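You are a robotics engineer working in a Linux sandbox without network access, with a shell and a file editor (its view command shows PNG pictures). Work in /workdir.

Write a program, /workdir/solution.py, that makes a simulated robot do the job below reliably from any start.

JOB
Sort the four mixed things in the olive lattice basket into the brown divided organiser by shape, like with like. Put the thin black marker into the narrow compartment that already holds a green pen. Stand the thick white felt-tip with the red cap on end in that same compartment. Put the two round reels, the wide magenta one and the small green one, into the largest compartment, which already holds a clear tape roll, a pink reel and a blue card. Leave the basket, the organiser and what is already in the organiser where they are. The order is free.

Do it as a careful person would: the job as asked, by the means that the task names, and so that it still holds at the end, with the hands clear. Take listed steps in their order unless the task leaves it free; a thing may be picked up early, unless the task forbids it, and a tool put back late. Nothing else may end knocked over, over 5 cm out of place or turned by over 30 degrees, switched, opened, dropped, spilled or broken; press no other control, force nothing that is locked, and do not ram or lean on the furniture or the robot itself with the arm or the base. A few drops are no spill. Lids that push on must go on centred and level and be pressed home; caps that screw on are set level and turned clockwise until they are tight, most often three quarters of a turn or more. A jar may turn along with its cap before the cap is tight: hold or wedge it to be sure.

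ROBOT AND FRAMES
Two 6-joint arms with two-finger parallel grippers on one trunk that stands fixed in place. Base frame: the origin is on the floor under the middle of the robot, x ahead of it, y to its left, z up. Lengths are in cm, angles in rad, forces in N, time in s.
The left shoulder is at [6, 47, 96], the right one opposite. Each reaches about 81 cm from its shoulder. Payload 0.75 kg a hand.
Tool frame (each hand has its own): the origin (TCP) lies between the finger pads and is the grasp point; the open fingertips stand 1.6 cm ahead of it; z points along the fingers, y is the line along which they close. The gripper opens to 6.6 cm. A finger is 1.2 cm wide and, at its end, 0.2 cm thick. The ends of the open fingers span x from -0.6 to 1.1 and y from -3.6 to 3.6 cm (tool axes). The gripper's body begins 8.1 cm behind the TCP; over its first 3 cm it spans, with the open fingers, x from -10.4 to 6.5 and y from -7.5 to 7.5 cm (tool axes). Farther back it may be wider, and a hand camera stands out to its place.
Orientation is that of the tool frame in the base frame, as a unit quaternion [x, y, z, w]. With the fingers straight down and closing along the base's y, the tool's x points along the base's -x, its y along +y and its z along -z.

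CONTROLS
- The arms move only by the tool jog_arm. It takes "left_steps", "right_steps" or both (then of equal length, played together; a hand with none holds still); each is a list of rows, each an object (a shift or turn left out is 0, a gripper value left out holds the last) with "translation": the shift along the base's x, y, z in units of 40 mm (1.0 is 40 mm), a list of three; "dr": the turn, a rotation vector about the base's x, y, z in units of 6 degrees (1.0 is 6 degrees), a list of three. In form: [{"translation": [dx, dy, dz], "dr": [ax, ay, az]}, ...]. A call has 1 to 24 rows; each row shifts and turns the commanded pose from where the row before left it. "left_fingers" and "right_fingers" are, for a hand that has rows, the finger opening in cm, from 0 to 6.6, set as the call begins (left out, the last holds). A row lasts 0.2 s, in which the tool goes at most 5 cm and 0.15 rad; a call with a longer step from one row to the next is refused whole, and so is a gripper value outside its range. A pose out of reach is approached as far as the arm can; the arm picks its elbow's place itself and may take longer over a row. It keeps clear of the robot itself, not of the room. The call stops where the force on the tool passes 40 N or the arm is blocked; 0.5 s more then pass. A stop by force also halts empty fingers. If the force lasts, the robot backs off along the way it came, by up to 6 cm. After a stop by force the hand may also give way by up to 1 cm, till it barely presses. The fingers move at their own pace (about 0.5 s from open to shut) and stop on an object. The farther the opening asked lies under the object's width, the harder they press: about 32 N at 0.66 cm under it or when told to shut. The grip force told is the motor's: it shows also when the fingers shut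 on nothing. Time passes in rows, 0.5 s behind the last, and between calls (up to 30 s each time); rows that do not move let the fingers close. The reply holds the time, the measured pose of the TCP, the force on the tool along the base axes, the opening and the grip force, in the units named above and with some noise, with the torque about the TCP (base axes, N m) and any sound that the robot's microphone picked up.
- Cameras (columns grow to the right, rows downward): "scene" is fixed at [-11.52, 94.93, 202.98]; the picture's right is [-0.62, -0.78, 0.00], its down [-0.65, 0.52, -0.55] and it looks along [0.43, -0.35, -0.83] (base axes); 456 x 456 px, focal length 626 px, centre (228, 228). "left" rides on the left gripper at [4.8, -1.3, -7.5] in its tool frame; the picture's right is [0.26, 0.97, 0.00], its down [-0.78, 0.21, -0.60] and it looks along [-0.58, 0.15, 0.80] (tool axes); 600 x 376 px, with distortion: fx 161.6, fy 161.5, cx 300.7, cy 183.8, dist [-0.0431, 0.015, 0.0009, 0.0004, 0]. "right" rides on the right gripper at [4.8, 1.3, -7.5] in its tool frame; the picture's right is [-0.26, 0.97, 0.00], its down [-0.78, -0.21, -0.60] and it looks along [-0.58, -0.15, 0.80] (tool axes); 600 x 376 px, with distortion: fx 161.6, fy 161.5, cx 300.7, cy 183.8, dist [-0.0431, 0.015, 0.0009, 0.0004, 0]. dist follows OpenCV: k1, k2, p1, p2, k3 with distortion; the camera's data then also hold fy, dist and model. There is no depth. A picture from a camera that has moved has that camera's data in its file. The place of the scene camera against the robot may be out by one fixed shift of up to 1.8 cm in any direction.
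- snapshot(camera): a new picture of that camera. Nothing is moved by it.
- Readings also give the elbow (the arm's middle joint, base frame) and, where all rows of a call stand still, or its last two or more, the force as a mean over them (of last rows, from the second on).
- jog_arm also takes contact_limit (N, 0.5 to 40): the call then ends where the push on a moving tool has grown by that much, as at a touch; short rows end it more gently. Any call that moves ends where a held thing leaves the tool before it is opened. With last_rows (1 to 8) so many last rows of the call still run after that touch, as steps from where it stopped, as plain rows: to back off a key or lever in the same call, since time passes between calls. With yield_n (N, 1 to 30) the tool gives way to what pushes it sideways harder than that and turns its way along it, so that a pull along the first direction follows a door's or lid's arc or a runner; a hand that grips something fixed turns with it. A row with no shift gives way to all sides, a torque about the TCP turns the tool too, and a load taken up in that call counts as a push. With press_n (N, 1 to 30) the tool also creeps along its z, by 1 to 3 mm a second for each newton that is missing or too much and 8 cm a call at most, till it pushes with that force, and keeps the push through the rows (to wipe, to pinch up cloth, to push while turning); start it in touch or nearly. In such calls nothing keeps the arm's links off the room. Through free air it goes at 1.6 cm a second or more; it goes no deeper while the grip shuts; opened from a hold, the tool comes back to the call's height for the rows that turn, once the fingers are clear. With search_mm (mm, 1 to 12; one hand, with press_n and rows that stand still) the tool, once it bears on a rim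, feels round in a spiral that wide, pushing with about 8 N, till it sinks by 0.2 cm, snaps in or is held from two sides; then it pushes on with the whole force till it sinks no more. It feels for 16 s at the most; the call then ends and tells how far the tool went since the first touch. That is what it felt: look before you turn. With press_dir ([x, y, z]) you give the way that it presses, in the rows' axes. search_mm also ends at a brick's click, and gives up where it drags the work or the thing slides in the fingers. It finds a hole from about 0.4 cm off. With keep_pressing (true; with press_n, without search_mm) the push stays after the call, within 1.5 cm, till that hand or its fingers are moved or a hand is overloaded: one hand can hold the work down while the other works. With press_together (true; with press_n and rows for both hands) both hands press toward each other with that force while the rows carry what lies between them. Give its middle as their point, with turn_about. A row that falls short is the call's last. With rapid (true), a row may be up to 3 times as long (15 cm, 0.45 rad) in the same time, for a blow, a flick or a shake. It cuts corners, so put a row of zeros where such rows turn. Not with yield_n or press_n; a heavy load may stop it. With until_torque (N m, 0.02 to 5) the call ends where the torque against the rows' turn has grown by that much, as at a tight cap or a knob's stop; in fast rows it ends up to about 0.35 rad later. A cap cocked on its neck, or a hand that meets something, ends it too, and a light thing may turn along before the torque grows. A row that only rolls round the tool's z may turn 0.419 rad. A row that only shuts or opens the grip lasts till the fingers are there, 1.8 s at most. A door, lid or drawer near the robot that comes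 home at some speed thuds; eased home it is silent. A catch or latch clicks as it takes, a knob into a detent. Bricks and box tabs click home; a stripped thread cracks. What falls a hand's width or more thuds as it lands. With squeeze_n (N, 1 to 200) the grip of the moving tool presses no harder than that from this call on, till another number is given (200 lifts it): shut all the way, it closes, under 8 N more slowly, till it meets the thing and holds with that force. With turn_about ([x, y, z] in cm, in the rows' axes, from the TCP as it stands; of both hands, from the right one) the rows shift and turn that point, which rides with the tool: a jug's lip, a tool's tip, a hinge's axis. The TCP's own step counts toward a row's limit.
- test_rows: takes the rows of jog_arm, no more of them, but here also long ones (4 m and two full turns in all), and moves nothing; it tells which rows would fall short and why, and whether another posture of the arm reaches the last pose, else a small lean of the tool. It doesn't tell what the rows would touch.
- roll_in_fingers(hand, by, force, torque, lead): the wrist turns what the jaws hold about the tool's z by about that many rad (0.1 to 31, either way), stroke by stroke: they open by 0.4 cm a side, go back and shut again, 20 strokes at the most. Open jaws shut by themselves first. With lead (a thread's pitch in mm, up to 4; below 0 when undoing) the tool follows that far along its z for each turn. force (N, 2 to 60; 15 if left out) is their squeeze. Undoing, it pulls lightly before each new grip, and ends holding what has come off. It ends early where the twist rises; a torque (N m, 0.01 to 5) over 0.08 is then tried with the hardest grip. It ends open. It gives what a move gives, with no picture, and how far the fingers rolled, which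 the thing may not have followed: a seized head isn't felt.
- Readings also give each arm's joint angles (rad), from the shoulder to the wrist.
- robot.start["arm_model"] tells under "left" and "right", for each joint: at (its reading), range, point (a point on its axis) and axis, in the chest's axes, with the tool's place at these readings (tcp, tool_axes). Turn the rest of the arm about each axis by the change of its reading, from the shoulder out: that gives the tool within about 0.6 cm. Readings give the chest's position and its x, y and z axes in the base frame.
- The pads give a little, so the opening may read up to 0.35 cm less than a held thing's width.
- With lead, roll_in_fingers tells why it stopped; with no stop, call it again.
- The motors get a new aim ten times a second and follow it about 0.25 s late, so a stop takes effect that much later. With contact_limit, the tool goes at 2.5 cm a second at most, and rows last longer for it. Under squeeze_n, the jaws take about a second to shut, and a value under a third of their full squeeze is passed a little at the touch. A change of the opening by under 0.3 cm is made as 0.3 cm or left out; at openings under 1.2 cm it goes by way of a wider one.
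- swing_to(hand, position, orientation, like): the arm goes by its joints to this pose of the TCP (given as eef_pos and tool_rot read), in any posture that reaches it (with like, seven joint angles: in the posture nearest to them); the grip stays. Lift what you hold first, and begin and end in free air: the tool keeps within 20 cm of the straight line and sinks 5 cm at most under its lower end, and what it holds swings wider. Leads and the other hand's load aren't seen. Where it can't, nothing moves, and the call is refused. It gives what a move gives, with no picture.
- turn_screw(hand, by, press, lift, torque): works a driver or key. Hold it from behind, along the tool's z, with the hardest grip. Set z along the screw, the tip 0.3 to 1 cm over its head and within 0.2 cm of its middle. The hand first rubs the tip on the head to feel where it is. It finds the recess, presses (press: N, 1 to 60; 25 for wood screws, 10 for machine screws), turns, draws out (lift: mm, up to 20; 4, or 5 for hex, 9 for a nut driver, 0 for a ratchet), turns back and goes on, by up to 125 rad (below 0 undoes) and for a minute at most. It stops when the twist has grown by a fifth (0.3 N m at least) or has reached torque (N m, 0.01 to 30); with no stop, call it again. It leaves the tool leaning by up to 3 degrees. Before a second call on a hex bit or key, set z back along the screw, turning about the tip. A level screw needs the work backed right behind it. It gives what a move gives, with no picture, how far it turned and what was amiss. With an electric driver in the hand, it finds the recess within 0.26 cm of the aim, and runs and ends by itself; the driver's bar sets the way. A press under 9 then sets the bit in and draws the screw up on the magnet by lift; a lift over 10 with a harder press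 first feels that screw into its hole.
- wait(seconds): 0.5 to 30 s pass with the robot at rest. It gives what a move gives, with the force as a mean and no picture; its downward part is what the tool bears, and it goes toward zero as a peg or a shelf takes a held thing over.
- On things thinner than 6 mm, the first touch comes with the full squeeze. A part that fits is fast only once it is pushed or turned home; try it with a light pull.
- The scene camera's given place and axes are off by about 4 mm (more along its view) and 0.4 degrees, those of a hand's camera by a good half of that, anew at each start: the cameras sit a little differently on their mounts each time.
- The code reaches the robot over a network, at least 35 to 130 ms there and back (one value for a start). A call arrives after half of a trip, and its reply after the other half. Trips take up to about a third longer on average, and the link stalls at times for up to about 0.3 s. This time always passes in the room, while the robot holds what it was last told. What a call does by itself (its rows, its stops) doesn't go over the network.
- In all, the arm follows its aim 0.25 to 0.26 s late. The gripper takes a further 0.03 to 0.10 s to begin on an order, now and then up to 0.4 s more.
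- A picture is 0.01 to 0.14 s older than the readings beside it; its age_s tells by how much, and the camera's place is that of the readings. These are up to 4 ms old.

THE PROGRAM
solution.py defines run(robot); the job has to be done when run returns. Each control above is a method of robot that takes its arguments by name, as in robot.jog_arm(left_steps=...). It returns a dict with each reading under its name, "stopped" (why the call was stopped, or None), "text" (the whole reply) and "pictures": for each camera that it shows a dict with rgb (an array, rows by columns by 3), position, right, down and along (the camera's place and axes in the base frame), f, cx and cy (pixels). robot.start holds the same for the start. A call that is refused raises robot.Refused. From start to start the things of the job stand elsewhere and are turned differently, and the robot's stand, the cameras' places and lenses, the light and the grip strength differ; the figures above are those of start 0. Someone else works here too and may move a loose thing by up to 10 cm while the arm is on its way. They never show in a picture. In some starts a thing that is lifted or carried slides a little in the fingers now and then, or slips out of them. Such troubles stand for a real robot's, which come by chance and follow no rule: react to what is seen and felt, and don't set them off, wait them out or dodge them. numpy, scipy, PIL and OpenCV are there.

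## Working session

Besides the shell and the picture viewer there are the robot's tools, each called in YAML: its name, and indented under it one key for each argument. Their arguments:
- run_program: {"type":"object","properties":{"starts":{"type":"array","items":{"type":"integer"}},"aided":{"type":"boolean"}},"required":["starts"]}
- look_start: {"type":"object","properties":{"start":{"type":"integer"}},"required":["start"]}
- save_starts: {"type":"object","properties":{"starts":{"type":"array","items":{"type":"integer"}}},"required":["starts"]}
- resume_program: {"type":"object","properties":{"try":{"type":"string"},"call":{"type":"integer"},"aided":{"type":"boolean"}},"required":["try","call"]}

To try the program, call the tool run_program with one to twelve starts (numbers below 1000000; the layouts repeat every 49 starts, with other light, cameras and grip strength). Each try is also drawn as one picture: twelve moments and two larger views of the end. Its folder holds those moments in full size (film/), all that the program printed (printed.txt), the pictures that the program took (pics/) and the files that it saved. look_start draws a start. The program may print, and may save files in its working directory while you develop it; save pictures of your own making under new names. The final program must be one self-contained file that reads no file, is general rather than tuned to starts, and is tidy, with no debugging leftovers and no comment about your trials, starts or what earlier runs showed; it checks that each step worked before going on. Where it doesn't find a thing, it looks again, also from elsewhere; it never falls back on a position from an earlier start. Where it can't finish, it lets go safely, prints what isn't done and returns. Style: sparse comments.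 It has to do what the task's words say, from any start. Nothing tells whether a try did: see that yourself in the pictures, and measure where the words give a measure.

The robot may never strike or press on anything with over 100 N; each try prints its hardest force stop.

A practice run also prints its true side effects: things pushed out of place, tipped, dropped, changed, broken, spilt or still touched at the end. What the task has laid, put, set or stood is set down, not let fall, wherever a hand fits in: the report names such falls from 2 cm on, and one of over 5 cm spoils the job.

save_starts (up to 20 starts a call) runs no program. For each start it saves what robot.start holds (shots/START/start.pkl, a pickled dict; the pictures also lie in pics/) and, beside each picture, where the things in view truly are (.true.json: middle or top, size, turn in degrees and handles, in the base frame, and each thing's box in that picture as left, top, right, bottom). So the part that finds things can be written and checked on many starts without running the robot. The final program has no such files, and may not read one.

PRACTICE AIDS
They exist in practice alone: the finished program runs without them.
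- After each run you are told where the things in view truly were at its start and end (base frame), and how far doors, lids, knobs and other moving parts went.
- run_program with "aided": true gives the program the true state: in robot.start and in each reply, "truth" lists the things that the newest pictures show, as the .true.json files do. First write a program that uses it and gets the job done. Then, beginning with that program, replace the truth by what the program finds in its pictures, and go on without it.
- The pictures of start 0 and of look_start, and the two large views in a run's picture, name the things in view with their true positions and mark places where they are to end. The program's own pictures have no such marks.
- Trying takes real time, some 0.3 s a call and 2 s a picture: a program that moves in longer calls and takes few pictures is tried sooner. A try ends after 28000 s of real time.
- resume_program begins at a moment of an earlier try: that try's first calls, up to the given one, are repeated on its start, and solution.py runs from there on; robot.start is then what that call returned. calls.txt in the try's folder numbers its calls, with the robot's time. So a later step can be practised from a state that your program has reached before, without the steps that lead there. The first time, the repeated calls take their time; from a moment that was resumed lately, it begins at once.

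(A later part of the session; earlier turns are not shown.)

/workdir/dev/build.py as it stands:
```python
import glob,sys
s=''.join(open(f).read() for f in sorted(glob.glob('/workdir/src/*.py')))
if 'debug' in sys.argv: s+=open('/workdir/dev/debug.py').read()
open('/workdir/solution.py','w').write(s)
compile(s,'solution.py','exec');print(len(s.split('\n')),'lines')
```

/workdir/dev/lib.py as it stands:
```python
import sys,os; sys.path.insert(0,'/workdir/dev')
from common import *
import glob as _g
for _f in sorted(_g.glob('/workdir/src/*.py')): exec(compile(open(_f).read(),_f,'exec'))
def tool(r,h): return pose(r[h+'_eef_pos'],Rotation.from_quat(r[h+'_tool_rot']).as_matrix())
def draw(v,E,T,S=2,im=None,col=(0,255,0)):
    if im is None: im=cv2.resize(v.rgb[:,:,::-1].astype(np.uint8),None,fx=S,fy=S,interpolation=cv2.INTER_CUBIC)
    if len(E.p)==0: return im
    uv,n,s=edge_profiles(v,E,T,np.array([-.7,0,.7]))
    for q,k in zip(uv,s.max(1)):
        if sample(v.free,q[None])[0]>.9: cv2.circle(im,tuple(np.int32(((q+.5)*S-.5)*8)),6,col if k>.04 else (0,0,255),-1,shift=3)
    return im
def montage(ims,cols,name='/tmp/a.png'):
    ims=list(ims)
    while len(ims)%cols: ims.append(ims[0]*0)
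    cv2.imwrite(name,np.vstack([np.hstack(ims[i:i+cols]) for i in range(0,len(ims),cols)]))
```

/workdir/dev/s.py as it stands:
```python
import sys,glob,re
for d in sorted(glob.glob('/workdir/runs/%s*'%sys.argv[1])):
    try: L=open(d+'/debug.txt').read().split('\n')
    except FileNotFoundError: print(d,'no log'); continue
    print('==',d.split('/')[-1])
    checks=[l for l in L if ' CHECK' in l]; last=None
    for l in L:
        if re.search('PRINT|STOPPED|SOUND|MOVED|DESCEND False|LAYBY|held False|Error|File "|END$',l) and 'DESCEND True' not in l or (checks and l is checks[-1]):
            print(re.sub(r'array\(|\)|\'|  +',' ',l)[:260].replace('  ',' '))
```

```bash
cd /workdir && python dev/build.py debug; timeout 560 python dev/t_plan.py 2 20 33 0 7
```

```text
2031 lines
2 mag direct 11.3 relay left 1.3+5.3 (array([33.  ,  3.  , 77.05]), array([0., 0., 1.])) 19s
2 mag r pick 1.8 lean  0 body 1.5 | pl 3.0 tilt 23 own 0.46/0.19/0.74 fing 0.63/0.49/0.44 body 1.1 drop 1.7 q3 0.96 1.28 [-1.45 -0.4 ] 20s
2 gre direct 11.7 relay left 0.5+2.3 (array([33.  ,  5.  , 77.25]), array([-0., -0.,  1.])) 19s
2 gre r pick 0.5 lean 14 body 1.3 | pl 0.8 tilt 11 own 1.28/0.64/1.60 fing 0.91/0.47/0.51 body 2.7 drop 1.4 q3 1.08 1.04 [-0.55 -0.85] 20s
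2 red direct 25.0 relay left 0.8+4.6 (array([31.  ,  9.  , 77.15]), array([-0.17, -0.98,  0.  ])) 10s
2 red r pick 0.1 lean 22 body 1.7 | pl 4.0 tilt 61 own 1.06/0.16/0.17 fing 2.65/1.57/1.11 body 4.2 drop 0.2 q3 1.21 1.86 [-10.8   -1.75] 10s
2 bla direct 25.0 relay left 1.0+2.4 (array([37.  ,  5.  , 76.78]), array([0.94, 0.34, 0.  ])) 48s
2 bla r pick 0.3 lean 38 body 2.1 | pl 0.6 tilt 42 own 1.17/0.50/0.59 fing 0.94/1.27/0.38 body 1.3 drop 0.1 q3 1.43 1.52 [-10.65   0.65] 48s
20 mag direct 10.1 relay left 1.2+3.8 (array([39.  , -1.  , 77.05]), array([0., 0., 1.])) 22s
20 mag r pick 1.2 lean 14 body 1.6 | pl 2.5 tilt 11 own 0.37/0.28/0.49 fing 0.62/0.46/0.76 body 3.3 drop 1.6 q3 1.30 1.38 [-1.75 -0.7 ] 22s
20 gre direct 25.0 relay left 0.1+1.2 (array([39.  ,  3.  , 77.25]), array([0., 0., 1.])) 16s
20 gre r pick 0.6 lean 14 body 2.5 | pl 0.4 tilt 11 own 1.00/2.16/1.60 fing 0.92/0.62/0.85 body 3.1 drop 1.3 q3 1.05 1.19 [-1.9 -0.7] 16s
20 red direct 6.8 relay left 0.8+5.5 (array([43.  , 13.  , 77.45]), array([0.94, 0.34, 0.  ])) 2s
20 red l pick 2.7 lean 30 body 1.9 | pl 4.0 tilt 66 own 1.05/0.16/0.17 fing 4.85/0.88/1.59 body 1.6 drop 0.2 q3 1.63 1.13 [-10.8   -1.75] 2s
20 bla direct 25.0 relay left 1.0+1.9 (array([41.  ,  1.  , 76.78]), array([1., 0., 0.])) 50s
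20 bla r pick 0.5 lean 46 body 3.4 | pl 0.4 tilt 35 own 1.16/0.51/0.61 fing 1.26/1.53/0.59 body 2.5 drop 0.1 q3 1.33 1.25 [-10.65   0.8 ] 50s
33 mag direct 8.5 relay left 1.9+8.5 (array([27.  , 23.  , 77.05]), array([0., 0., 1.])) 33s
33 mag l pick 1.9 lean 14 body 4.1 | pl 6.6 tilt 23 own 0.43/0.11/0.54 fing 0.45/0.17/0.77 body 1.9 drop 1.9 q3 1.67 0.99 [-1.9  -0.25] 33s
33 gre direct 4.0 relay left 0.2+4.1 (array([27.  , 23.  , 77.25]), array([0., 0., 1.])) 32s
33 gre l pick 0.2 lean  0 body 5.5 | pl 3.8 tilt 11 own 2.15/1.03/2.11 fing 0.87/0.63/0.89 body 3.9 drop 1.8 q3 1.81 0.84 [-1.3  0.5] 32s
33 red direct 9.3 relay left 1.1+7.2 (array([31.  , 27.  , 77.15]), array([-0.94, -0.34,  0.  ])) 15s
33 red l pick 3.1 lean 38 body 1.3 | pl 6.1 tilt 62 own 0.94/0.23/0.16 fing 4.17/0.91/1.77 body 3.9 drop 0.2 q3 1.89 1.49 [-10.8   -1.75] 15s
33 bla direct 25.0 relay left 2.3+4.8 (array([31.  ,  5.  , 76.78]), array([ 1., -0., -0.])) 53s
33 bla r pick 0.8 lean 30 body 1.7 | pl 1.1 tilt 49 own 1.17/0.21/0.59 fing 0.60/0.32/0.32 body 1.5 drop 0.1 q3 1.19 1.54 [-10.35   0.8 ] 53s
0 mag l pick 1.2 lean  0 body 5.1 | pl 3.0 tilt 23 own 0.48/0.29/0.58 fing 0.70/0.43/0.36 body 1.1 drop 1.7 q3 1.75 1.16 [-1.6  -0.55] 9s
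0 gre l pick 0.3 lean 14 body 3.5 | pl 0.7 tilt 23 own 1.39/1.18/1.68 fing 0.77/0.57/0.41 body 2.3 drop 1.4 q3 1.86 1.07 [-1.   -0.85] 3s
0 red l pick 0.1 lean 22 body 2.3 | pl 4.1 tilt 63 own 1.04/0.21/0.18 fing 3.12/1.76/1.08 body 4.7 drop 0.2 q3 1.52 1.94 [-10.8   -1.75] 2s
0 bla l pick 0.2 lean 22 body 2.6 | pl 1.1 tilt 56 own 0.99/0.31/0.51 fing 0.96/1.59/0.36 body 4.0 drop 0.1 q3 1.48 1.91 [-10.8   0.8] 1s
7 mag r pick 1.3 lean  0 body 5.1 | pl 2.2 tilt 11 own 0.45/0.28/0.41 fing 0.64/0.45/0.78 body 3.5 drop 1.6 q3 1.31 1.56 [-1.6  -0.55] 15s
7 gre r pick 0.3 lean 14 body 4.7 | pl 0.4 tilt 11 own 1.34/1.28/2.40 fing 0.84/0.57/0.59 body 4.0 drop 1.1 q3 1.31 1.52 [-1.9   0.05] 4s
7 red r pick 0.1 lean 22 body 2.3 | pl 4.0 tilt 61 own 1.06/0.16/0.17 fing 2.65/1.57/1.11 body 4.2 drop 0.2 q3 1.15 1.57 [-10.8   -1.75] 1s
7 bla r pick 0.7 lean 22 body 2.6 | pl 1.0 tilt 56 own 0.88/0.43/0.41 fing 0.74/1.76/0.39 body 3.3 drop 0.1 q3 0.95 1.59 [-10.95   0.65] 1s
```

run_program:
  starts: [100,180,121,106,118,144]
  aided: true

```text
start 100: the program ran to its end; ended at 842 s after 412 calls; force stops 0; side effects: none; picture: runs/024_start100/film.png
truly, at the start (base frame, cm): black marker middle [51.0, 15.0, 76.8], turned -90.0 degrees; organiser pen slot top [50.1, -16.8, 76.6], turned 107.0 degrees; marker pen middle [47.0, 15.0, 77.2], turned -90.0 degrees; magenta ribbon reel middle [41.7, 11.5, 77.1], turned -90.0 degrees; organiser big compartment top [47.5, -7.0, 76.6], turned 107.0 degrees; green thread reel middle [40.5, 17.0, 77.3], turned -90.0 degrees; half stick middle [38.2, -12.0, 81.5], turned 103.0 degrees; half stick middle [39.2, -11.9, 81.4], turned 103.0 degrees; half stick middle [39.3, -12.4, 81.3], turned 103.0 degrees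; cardboard offcut middle [39.0, -16.2, 81.9], turned -167.0 degrees; long stick offcut middle [41.1, -11.5, 81.7], turned 104.0 degrees; stick stub middle [39.4, -12.9, 81.2], turned 103.0 degrees; half stick middle [40.3, -12.2, 81.3], turned 104.0 degrees; long stick offcut middle [41.3, -12.3, 81.5], turned 104.0 degrees; half stick middle [40.4, -13.0, 81.0], turned 104.0 degrees; craft stick middle [36.9, -5.3, 80.6], turned 103.0 degrees
truly, at the end (base frame, cm): black marker middle [51.6, -17.6, 80.3], turned -179.0 degrees; organiser pen slot top [50.1, -16.8, 76.6], turned 107.0 degrees; marker pen middle [53.8, -16.5, 83.3], turned 24.0 degrees; magenta ribbon reel middle [49.2, -8.5, 77.4], turned -7.0 degrees; organiser big compartment top [47.6, -7.0, 76.6], turned 107.0 degrees; green thread reel middle [49.2, -7.3, 79.2], turned -11.0 degrees; purple tape piece middle [41.9, -65.1, 76.4], turned -95.0 degrees; purple tape piece middle [42.1, -67.7, 76.4], turned -86.0 degrees; purple tape piece middle [41.8, -70.3, 76.4], turned -92.0 degrees; tape board middle [45.0, -69.0, 76.1], turned -90.0 degrees
Note: the magenta reel seems to have been moved.

start 180: the program ran to its end; ended at 2854 s after 1094 calls; force stops 0; side effects: ribbon pink was pushed out of place; picture: runs/024_start180/film.png
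truly, at the start (base frame, cm): black marker middle [46.0, 15.0, 76.8], turned -90.0 degrees; marker pen middle [42.0, 15.0, 77.2], turned -90.0 degrees; magenta ribbon reel middle [36.7, 11.5, 77.1], turned -90.0 degrees; organiser big compartment top [33.6, -5.4, 76.6], turned -179.0 degrees; green thread reel middle [35.5, 17.0, 77.3], turned -90.0 degrees; long stick offcut middle [36.1, -12.8, 81.7], turned 177.0 degrees; long stick offcut middle [36.9, -12.9, 81.5], turned 177.0 degrees; pink ribbon middle [39.7, -5.0, 82.6], its own corners [[43.6, -9.4, 82.6], [44.0, -9.0, 82.6], [35.9, -0.5, 82.6], [35.4, -0.9, 82.6]], 100% lying open; half stick middle [36.0, -14.8, 81.4], turned 177.0 degrees; half stick middle [36.5, -13.8, 81.3], turned 177.0 degrees; half stick middle [35.8, -15.7, 81.5], turned 177.0 degrees; half stick middle [36.5, -14.8, 81.3], turned 177.0 degrees; blue card sheet middle [38.0, -9.2, 80.9], its own corners [[40.6, -7.9, 76.6], [35.6, -7.5, 76.6], [35.4, -10.4, 85.1], [40.4, -10.5, 85.2]], 38% lying open; stick stub middle [36.9, -14.9, 81.2], turned 177.0 degrees; half stick middle [37.3, -13.9, 81.0], turned 177.0 degrees; cardboard offcut middle [40.0, -16.1, 81.9], turned -93.0 degrees
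truly, at the end (base frame, cm): black marker middle [44.0, -2.6, 80.5], turned 79.0 degrees; organiser pen slot top [44.5, -5.7, 76.6], turned 180.0 degrees; marker pen middle [45.4, -2.2, 83.4], turned 85.0 degrees; magenta ribbon reel middle [38.2, -5.5, 77.5], turned 6.0 degrees; organiser big compartment top [34.4, -5.2, 76.6], turned 180.0 degrees; green thread reel middle [38.4, -6.3, 79.3], turned 156.0 degrees; purple tape piece middle [36.9, -65.1, 76.4], turned -95.0 degrees; purple tape piece middle [37.1, -67.7, 76.4], turned -86.0 degrees; purple tape piece middle [36.8, -70.3, 76.4], turned -92.0 degrees; tape board middle [40.0, -69.0, 76.1], turned -90.0 degrees; purple tape piece middle [37.0, -72.9, 76.4], turned -83.0 degrees; craft stick middle [34.5, -81.5, 76.1], turned -52.0 degrees
Note: the fingers did not get down round the magenta reel.
Note: the black marker seems to have been moved.
Note: the fingers missed the black marker.
Note: there is no safe grip on the black marker.
Note: there is no safe grip on the black marker.
Note: there is no safe grip on the black marker.
Note: there is no safe grip on the black marker.
Note: there is no safe grip on the black marker.
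Not done: the black marker is not in its place.

start 121: the program ran to its end; ended at 612 s after 347 calls; force stops 0; side effects: none; picture: runs/024_start121/film.png
truly, at the start (base frame, cm): black marker middle [60.8, 60.8, 76.8], turned -45.0 degrees; organiser pen slot top [66.5, 27.8, 76.6], turned -51.0 degrees; marker pen middle [58.0, 58.0, 77.2], turned -45.0 degrees; magenta ribbon reel middle [56.7, 51.8, 77.1], turned -45.0 degrees; green thread reel middle [51.9, 54.8, 77.3], turned -45.0 degrees; olive lattice basket middle [56.5, 56.6, 78.3], turned -45.0 degrees
truly, at the end (base frame, cm): black marker middle [65.0, 26.8, 80.1], turned 57.0 degrees; organiser pen slot top [66.4, 27.8, 76.6], turned -51.0 degrees; marker pen middle [62.7, 26.5, 83.3], turned -167.0 degrees; magenta ribbon reel middle [71.2, 20.1, 77.4], turned -135.0 degrees; green thread reel middle [72.3, 20.9, 79.2], turned 46.0 degrees; olive lattice basket middle [57.2, 57.4, 78.3], turned -45.0 degrees
Note: the green reel seems to have been moved.

start 106: the program ran to its end; ended at 556 s after 307 calls; force stops 0; side effects: none; picture: runs/024_start106/film.png
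truly, at the start (base frame, cm): black marker middle [46.0, 15.0, 76.8], turned -90.0 degrees; organiser pen slot top [40.5, -5.0, 76.6], turned -70.0 degrees; marker pen middle [42.0, 15.0, 77.2], turned -90.0 degrees; magenta ribbon reel middle [36.7, 11.5, 77.1], turned -90.0 degrees; organiser big compartment top [43.5, -14.7, 76.6], turned -70.0 degrees; green thread reel middle [35.5, 17.0, 77.3], turned -90.0 degrees; pink ribbon middle [41.1, -9.0, 82.6], its own corners [[44.0, -3.9, 82.6], [43.5, -3.7, 82.6], [38.1, -14.1, 82.6], [38.7, -14.4, 82.6]], 100% lying open; green pen middle [39.3, -6.3, 80.3], turned -163.0 degrees; narrow tape roll middle [44.3, -17.6, 80.6], turned 20.0 degrees; blue card sheet middle [45.6, -9.3, 80.9], its own corners [[43.6, -7.2, 76.6], [44.9, -12.1, 76.6], [47.5, -11.4, 85.2], [46.0, -6.7, 85.3]], 40% lying open; pink ribbon reel middle [44.3, -17.6, 80.2], turned 20.0 degrees; long stick offcut middle [49.7, -9.9, 81.7], turned -74.0 degrees; long stick offcut middle [49.5, -9.2, 81.5], turned -74.0 degrees; brown desk organiser middle [46.2, -11.5, 79.3], turned -70.0 degrees; stick stub middle [47.9, -4.0, 81.2], turned 110.0 degrees; half stick middle [50.5, -9.2, 81.3], turned -74.0 degrees
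truly, at the end (base frame, cm): black marker middle [39.2, -4.4, 79.9], turned 35.0 degrees; organiser pen slot top [40.5, -4.2, 76.6], turned -73.0 degrees; marker pen middle [36.5, -4.0, 83.3], turned 176.0 degrees; magenta ribbon reel middle [41.6, -12.4, 77.4], turned 170.0 degrees; organiser big compartment top [43.1, -13.9, 76.6], turned -73.0 degrees; green thread reel middle [41.7, -12.3, 79.2], turned 153.0 degrees; purple tape piece middle [36.9, -65.1, 76.4], turned -95.0 degrees; purple tape piece middle [37.1, -67.7, 76.4], turned -86.0 degrees; purple tape piece middle [36.8, -70.3, 76.4], turned -92.0 degrees; tape board middle [40.0, -69.0, 76.1], turned -90.0 degrees; purple tape piece middle [37.0, -72.9, 76.4], turned -83.0 degrees; craft stick middle [34.5, -81.5, 76.1], turned -52.0 degrees
Note: the green reel seems to have been moved.

start 118: the program ran to its end; ended at 793 s after 389 calls; force stops 0; side effects: none; picture: runs/024_start118/film.png
truly, at the start (base frame, cm): black marker middle [51.0, 15.0, 76.8], turned -90.0 degrees; organiser pen slot top [46.4, -8.0, 76.6], turned -120.0 degrees; marker pen middle [47.0, 15.0, 77.2], turned -90.0 degrees; magenta ribbon reel middle [41.7, 11.5, 77.1], turned -90.0 degrees; organiser big compartment top [41.0, -16.5, 76.6], turned -120.0 degrees; green thread reel middle [40.5, 17.0, 77.3], turned -90.0 degrees; olive lattice basket middle [45.0, 15.0, 78.3], turned -90.0 degrees; pink ribbon middle [43.8, -11.0, 82.6], its own corners [[49.5, -9.9, 82.6], [49.4, -9.4, 82.6], [38.0, -12.1, 82.6], [38.1, -12.6, 82.6]], 100% lying open; narrow tape roll middle [39.3, -19.0, 80.6], turned -30.0 degrees; pink ribbon reel middle [39.3, -19.0, 80.2], turned -30.0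 degrees; green pen middle [44.7, -7.8, 80.3], turned 147.0 degrees; blue card sheet middle [46.5, -14.6, 80.9], its own corners [[46.8, -11.7, 76.6], [43.9, -15.9, 76.6], [46.1, -17.5, 85.2], [48.7, -13.2, 85.3]], 40% lying open; long stick offcut middle [48.7, -18.1, 81.7], turned -123.0 degrees; brown desk organiser middle [45.2, -16.5, 79.3], turned -120.0 degrees; long stick offcut middle [49.1, -17.5, 81.5], turned -123.0 degrees; craft stick middle [44.9, -24.2, 80.6], turned -123.0 degrees
truly, at the end (base frame, cm): black marker middle [46.1, -6.4, 80.4], turned -47.0 degrees; organiser pen slot top [46.4, -8.0, 76.6], turned -120.0 degrees; marker pen middle [44.0, -5.1, 83.3], turned -54.0 degrees; magenta ribbon reel middle [41.1, -14.8, 77.4], turned 153.0 degrees; organiser big compartment top [41.0, -16.5, 76.6], turned -120.0 degrees; green thread reel middle [41.1, -14.6, 79.2], turned 119.0 degrees; purple tape piece middle [41.9, -65.1, 76.4], turned -95.0 degrees; purple tape piece middle [42.1, -67.7, 76.4], turned -86.0 degrees; purple tape piece middle [41.8, -70.3, 76.4], turned -92.0 degrees; tape board middle [45.0, -69.0, 76.1], turned -90.0 degrees; purple tape piece middle [42.0, -72.9, 76.4], turned -83.0 degrees; stick stand with bows middle [56.0, 54.0, 81.9], turned -90.0 degrees; craft stick middle [44.9, -24.2, 80.6], turned -123.0 degrees; craft stick middle [46.0, -24.8, 80.7], turned -123.0 degrees; craft stick middle [47.0, -25.5, 80.6], turned -124.0 degrees
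Note: the fingers did not get down round the magenta reel.
Note: the fingers did not get down round the magenta reel.

start 144: the program ran to its end; ended at 686 s after 341 calls; force stops 0; side effects: none; picture: runs/024_start144/film.png
truly, at the start (base frame, cm): black marker middle [51.0, 15.0, 76.8], turned -90.0 degrees; organiser pen slot top [47.1, -10.9, 76.6], turned -153.0 degrees; marker pen middle [47.0, 15.0, 77.2], turned -90.0 degrees; magenta ribbon reel middle [41.7, 11.5, 77.1], turned -90.0 degrees; organiser big compartment top [38.0, -15.2, 76.6], turned -153.0 degrees; green thread reel middle [40.5, 17.0, 77.3], turned -90.0 degrees; narrow tape roll middle [35.2, -16.4, 80.6], turned -63.0 degrees; pink ribbon middle [43.3, -12.1, 82.6], its own corners [[48.7, -14.3, 82.6], [48.9, -13.7, 82.6], [37.8, -9.8, 82.6], [37.6, -10.4, 82.6]], 100% lying open; pink ribbon reel middle [35.2, -16.4, 80.2], turned -63.0 degrees; olive lattice basket middle [45.0, 15.0, 78.3], turned -90.0 degrees; blue card sheet middle [43.6, -16.6, 80.9], its own corners [[45.4, -14.3, 76.6], [40.8, -16.2, 76.6], [41.8, -18.8, 85.1], [46.3, -16.7, 85.3]], 39% lying open; green pen middle [45.7, -9.9, 80.3], turned 115.0 degrees; craft stick middle [36.3, -24.2, 80.6], turned -156.0 degrees; craft stick middle [36.6, -24.1, 80.6], turned -156.0 degrees; craft stick middle [36.8, -24.0, 80.6], turned -156.0 degrees; craft stick middle [37.1, -23.8, 80.6], turned -156.0 degrees
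truly, at the end (base frame, cm): black marker middle [47.3, -9.7, 80.4], turned -64.0 degrees; organiser pen slot top [47.1, -10.9, 76.6], turned -153.0 degrees; marker pen middle [46.1, -7.4, 83.3], turned -70.0 degrees; magenta ribbon reel middle [39.3, -13.5, 77.4], turned 91.0 degrees; organiser big compartment top [38.0, -15.2, 76.6], turned -153.0 degrees; green thread reel middle [39.3, -13.4, 79.2], turned 108.0 degrees; purple tape piece middle [41.9, -65.1, 76.4], turned -95.0 degrees; purple tape piece middle [42.1, -67.7, 76.4], turned -86.0 degrees; craft stick middle [38.2, -26.0, 80.6], turned -156.0 degrees; purple tape piece middle [41.8, -70.3, 76.4], turned -92.0 degrees; craft stick middle [37.7, -24.9, 80.7], turned -156.0 degrees; tape board middle [45.0, -69.0, 76.1], turned -90.0 degrees; craft stick middle [37.1, -23.8, 80.6], turned -156.0 degrees; stick stand with bows middle [56.0, 54.0, 81.9], turned -90.0 degrees; half stick middle [44.6, -23.5, 81.5], turned -156.0 degrees; half stick middle [44.3, -22.6, 81.4], turned -156.0 degrees
```

```bash
cd /workdir; python dev/s.py 024
```

```text
== 024_start100
 30 c12 LAYBY 5.1 [31.13 3.37 78.66] 18.6s
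 76 c28 LAYBY 5.0 [33.11 5.4 78.65] 3.1s
 130 c48 PRINT Note: the magenta reel seems to have been moved.
 193 c71 DESCEND False
 263 c124 LAYBY 1.1 [31.06 2.68 78.55] 20.1s
 305 c137 LAYBY 1.6 [33.06 2.68 78.58] 12.5s
 444 c212 LAYBY 8.6 [35.98 5. 78.45] 10.5s
 476 c226 LAYBY 8.2 [35.9 4.97 78.32] 8.4s
 614 c298 LAYBY 1.0 [34.09 5. 78.15] 31.8s
 664 c313 MOVED olive lattice basket [-0.9 -0.1 0. ]
 664 c313 LAYBY 3.4 [36.14 5. 78.26] 21.8s
 780 c369 DESCEND False
 833 c410 CHECK [( magenta , ( [-1.9 , -1.09, 0.8 ] , yaw , -114.0, tilt , 0 , ( green , ( [-0.75, -1.44, 2.6 ] , yaw , -118.0, tilt , 0 , ( red , ( [-10.9 , -3.15, 6.7 ] , yaw , -83.0, tilt , 75 , ( black , ( [-11.31, -0.73, 3.7 ] , yaw , 74.0, til
 842 c412 END
== 024_start106
 29 c11 LAYBY 4.3 [35.23 3.69 78.66] 17.5s
 92 c29 MOVED olive lattice basket [-0.7 -0.8 0. ]
 169 c83 LAYBY 1.2 [37.09 3.31 78.55] 13.6s
 202 c96 LAYBY 1.5 [35.19 0.78 78.5 ] 9.1s
 252 c117 PRINT Note: the green reel seems to have been moved.
 365 c184 MOVED olive lattice basket [0.2 0. 0. ]
 438 c236 MOVED green pen [ 0. -0.2 0. ]
 475 c256 MOVED olive lattice basket [-0.2 -0.1 0. ]
 547 c305 MOVED organiser big compartment [-0.4 0.8 0. ]
 547 c305 MOVED green pen [ 0.2 0.8 -0.1]
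 547 c305 MOVED pink ribbon [-0.2 0.8 0. ]
 547 c305 MOVED blue card sheet [-0.2 0.6 0. ]
 547 c305 MOVED narrow tape roll [-0.5 0.6 0. ]
 547 c305 CHECK [( magenta , ( [-1.87, -1. , 0.8 ] , yaw , -117.0, tilt , 0 , ( green , ( [-1.94, -0.87, 2.6 ] , yaw , -134.0, tilt , 0 , ( red , ( [-11.4 , -3.42, 6.7 ] , yaw , -111.0, tilt , 84 , ( black , ( [-10.23, -0.95, 3.3 ] , yaw , 108.0, ti
 556 c307 END
== 024_start118
 30 c11 LAYBY 5.1 [37.13 1.37 78.66] 20.8s
 78 c26 LAYBY 4.8 [37.1 -0.54 78.45] 3.7s
 148 c58 PRINT Note: the fingers did not get down round the magenta reel.
 186 c75 PRINT Note: the fingers did not get down round the magenta reel.
 299 c143 LAYBY 2.0 [38.68 3. 78.55] 15.6s
 337 c156 LAYBY 1.7 [38.95 3.1 78.62] 11.0s
 496 c243 MOVED olive lattice basket [ 0.3 -0.2 0. ]
 576 c291 LAYBY 3.6 [40.09 1. 78.15] 54.3s
 626 c305 MOVED olive lattice basket [ 0.5 -0.1 0. ]
 626 c305 LAYBY 3.5 [33.74 1.01 78.15] 40.4s
 728 c344 DESCEND False
 784 c387 CHECK [( magenta , ( [-1.52, -0.76, 0.8 ] , yaw , -87.0, tilt , 0 , ( green , ( [-1.7 , -0.86, 2.6 ] , yaw , -121.0, tilt , 0 , ( red , ( [-11.37, -3.1 , 6.7 ] , yaw , 66.0, tilt , 99 , ( black , ( [-11.3 , -0.63, 3.8 ] , yaw , 73.0, tilt 
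 793 c389 END
== 024_start121
 46 c16 LAYBY 15.8 [64.06 46.58 78.66] 17.4s
 116 c48 DESCEND False
 147 c75 DESCEND False
 183 c107 MOVED pink ribbon [-0.2 0.1 0. ]
 201 c119 LAYBY 13.7 [54.72 51.16 78.85] 22.0s
 233 c124 PRINT Note: the green reel seems to have been moved.
 242 c128 LAYBY 13.7 [54.84 52.72 78.85] 23.1s
 323 c159 DESCEND False
 391 c208 LAYBY 6.4 [55.12 55.67 78.6 ] 15.9s
 432 c224 MOVED olive lattice basket [0.4 0.5 0. ]
 460 c244 DESCEND False
 536 c295 MOVED olive lattice basket [0.3 0.3 0. ]
 604 c345 MOVED green pen [ 0.4 -0.1 -0.1]
 604 c345 CHECK [( magenta , ( [-1.14, -0.62, 0.8 ] , yaw , -84.0, tilt , 0 , ( green , ( [-1.07, 0.74, 2.6 ] , yaw , 97.0, tilt , 0 , ( red , ( [-11.47, -3.2 , 6.7 ] , yaw , -116.0, tilt , 90 , ( black , ( [-10.25, -1.22, 3.5 ] , yaw , 108.0, tilt 
 612 c347 END
== 024_start144
 29 c11 LAYBY 4.2 [39.13 1.37 78.66] 16.8s
 75 c27 MOVED olive lattice basket [-0.7 -0.8 0. ]
 75 c27 LAYBY 3.1 [39.12 1.43 78.54] 4.1s
 214 c102 LAYBY 1.3 [39. 1.32 78.55] 12.3s
 245 c113 LAYBY 1.2 [39.04 1.23 78.53] 6.3s
 465 c245 MOVED green pen [-0.2 -0.1 0. ]
 482 c250 LAYBY 1.4 [38.44 -0.07 78.12] 36.6s
 528 c262 MOVED olive lattice basket [0.7 0. 0. ]
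 528 c262 LAYBY 1.1 [38.31 -0.07 78.26] 30.0s
 678 c339 CHECK [( magenta , ( [-1.93, -0.92, 0.8 ] , yaw , -116.0, tilt , 0 , ( green , ( [-1.98, -1.01, 2.6 ] , yaw , -99.0, tilt , 0 , ( red , ( [-10.76, -3.27, 6.7 ] , yaw , 83.0, tilt , 105 , ( black , ( [-10.78, -0.68, 3.8 ] , yaw , 89.0, tilt
 686 c341 END
== 024_start180
 81 c31 MOVED olive lattice basket [-0.7 -1.9 0. ]
 89 c34 DESCEND False
 132 c46 DESCEND False
 175 c58 DESCEND False
 218 c70 DESCEND False
 245 c77 LAYBY 4.8 [35.27 25.85 78.42] 3.9s
 299 c101 PRINT Note: the fingers did not get down round the magenta reel.
 351 c129 MOVED pink ribbon [-0.3 0. -0.1]
 359 c136 MOVED pink ribbon [ 0.1 -1.1 -2.3]
 367 c143 MOVED organiser big compartment [0.8 0.1 0. ]
 367 c143 MOVED green pen [ 0.8 -0.1 0. ]
 367 c143 MOVED pink ribbon [ 0.7 -0.3 -2.4]
 367 c143 MOVED blue card sheet [-0.6 -0.1 0.1]
 367 c143 MOVED narrow tape roll [0.7 0.1 0. ]
 445 c180 DESCEND False
 490 c192 DESCEND False
 534 c204 DESCEND False
 579 c216 DESCEND False
 603 c223 LAYBY 2.0 [35.12 11. 78.96] 0.9s
 755 c307 LAYBY 5.0 [31.81 25. 78.48] 7.6s
 796 c324 DESCEND False
 836 c336 DESCEND False
 876 c348 DESCEND False
 916 c360 DESCEND False
 943 c367 LAYBY 5.6 [29.35 24.44 78.55] 8.0s
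 1021 c398 DESCEND False
 1063 c410 DESCEND False
 1105 c422 DESCEND False
 1146 c434 DESCEND False
 1173 c441 LAYBY 5.6 [36.42 13.54 78.55] 0.9s
 1249 c477 DESCEND False
 1291 c489 DESCEND False
 1334 c501 DESCEND False
 1374 c513 DESCEND False
 1401 c520 LAYBY 5.6 [36.35 12.54 78.6 ] 1.7s
 1483 c555 DESCEND False
 1525 c567 DESCEND False
 1566 c579 DESCEND False
 1608 c591 DESCEND False
 1636 c598 LAYBY 4.9 [33.37 24.96 78.46] 6.3s
 1698 c626 DESCEND False
 1742 c638 DESCEND False
 1784 c650 DESCEND False
 1827 c662 DESCEND False
 1854 c669 LAYBY 4.7 [33.45 24.97 78.36] 6.1s
 1916 c696 DESCEND False
 1960 c708 DESCEND False
 2002 c720 DESCEND False
 2045 c732 DESCEND False
 2073 c739 LAYBY 5.6 [35.93 14.07 78.75] 3.7s
 2106 c752 LAYBY 3.1 [41.09 12.75 78.42] 2.6s
 2143 c773 DESCEND False
 2189 c787 DESCEND False
 2235 c801 DESCEND False
 2281 c815 DESCEND False
 2308 c822 LAYBY 3.0 [41.59 13.12 78.48] 1.5s
 2340 c836 LAYBY 2.0 [40.27 10. 78.45] 4.4s
 2362 c846 LAYBY 1.9 [40.29 9.99 78.45] 3.3s
 2409 c871 MOVED olive lattice basket [0.2 0.7 0. ]
 2482 c916 MOVED green pen [-0.4 -1.1 -0.4]
 2571 c946 LAYBY 3.2 [40.06 12.07 78.46] 1.3s
 2583 c953 PRINT Note: the black marker seems to have been moved.
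 2590 c957 LAYBY 3.2 [40.06 12.07 78.46] 1.2s
 2612 c972 PRINT Note: the fingers missed the black marker.
 2618 c976 PRINT Note: there is no safe grip on the black marker.
 2702 c1030 CHECK [( magenta , ( [-3.8, 0.3, 0.9] , yaw , -174.0, tilt , 2 , ( green , ( [-4. , 1.1, 2.7] , yaw , -24.0, tilt , 2 , ( red , ( [-11. , -3. , 6.8] , yaw , -95.0, tilt , 90 ]
 2719 c1036 PRINT Note: there is no safe grip on the black marker.
 2763 c1056 PRINT Note: there is no safe grip on the black marker.
 2809 c1076 PRINT Note: there is no safe grip on the black marker.
 2846 c1092 PRINT Note: there is no safe grip on the black marker.
 2854 c1094 PRINT Not done: the black marker is not in its place.
 2854 c1094 END
```

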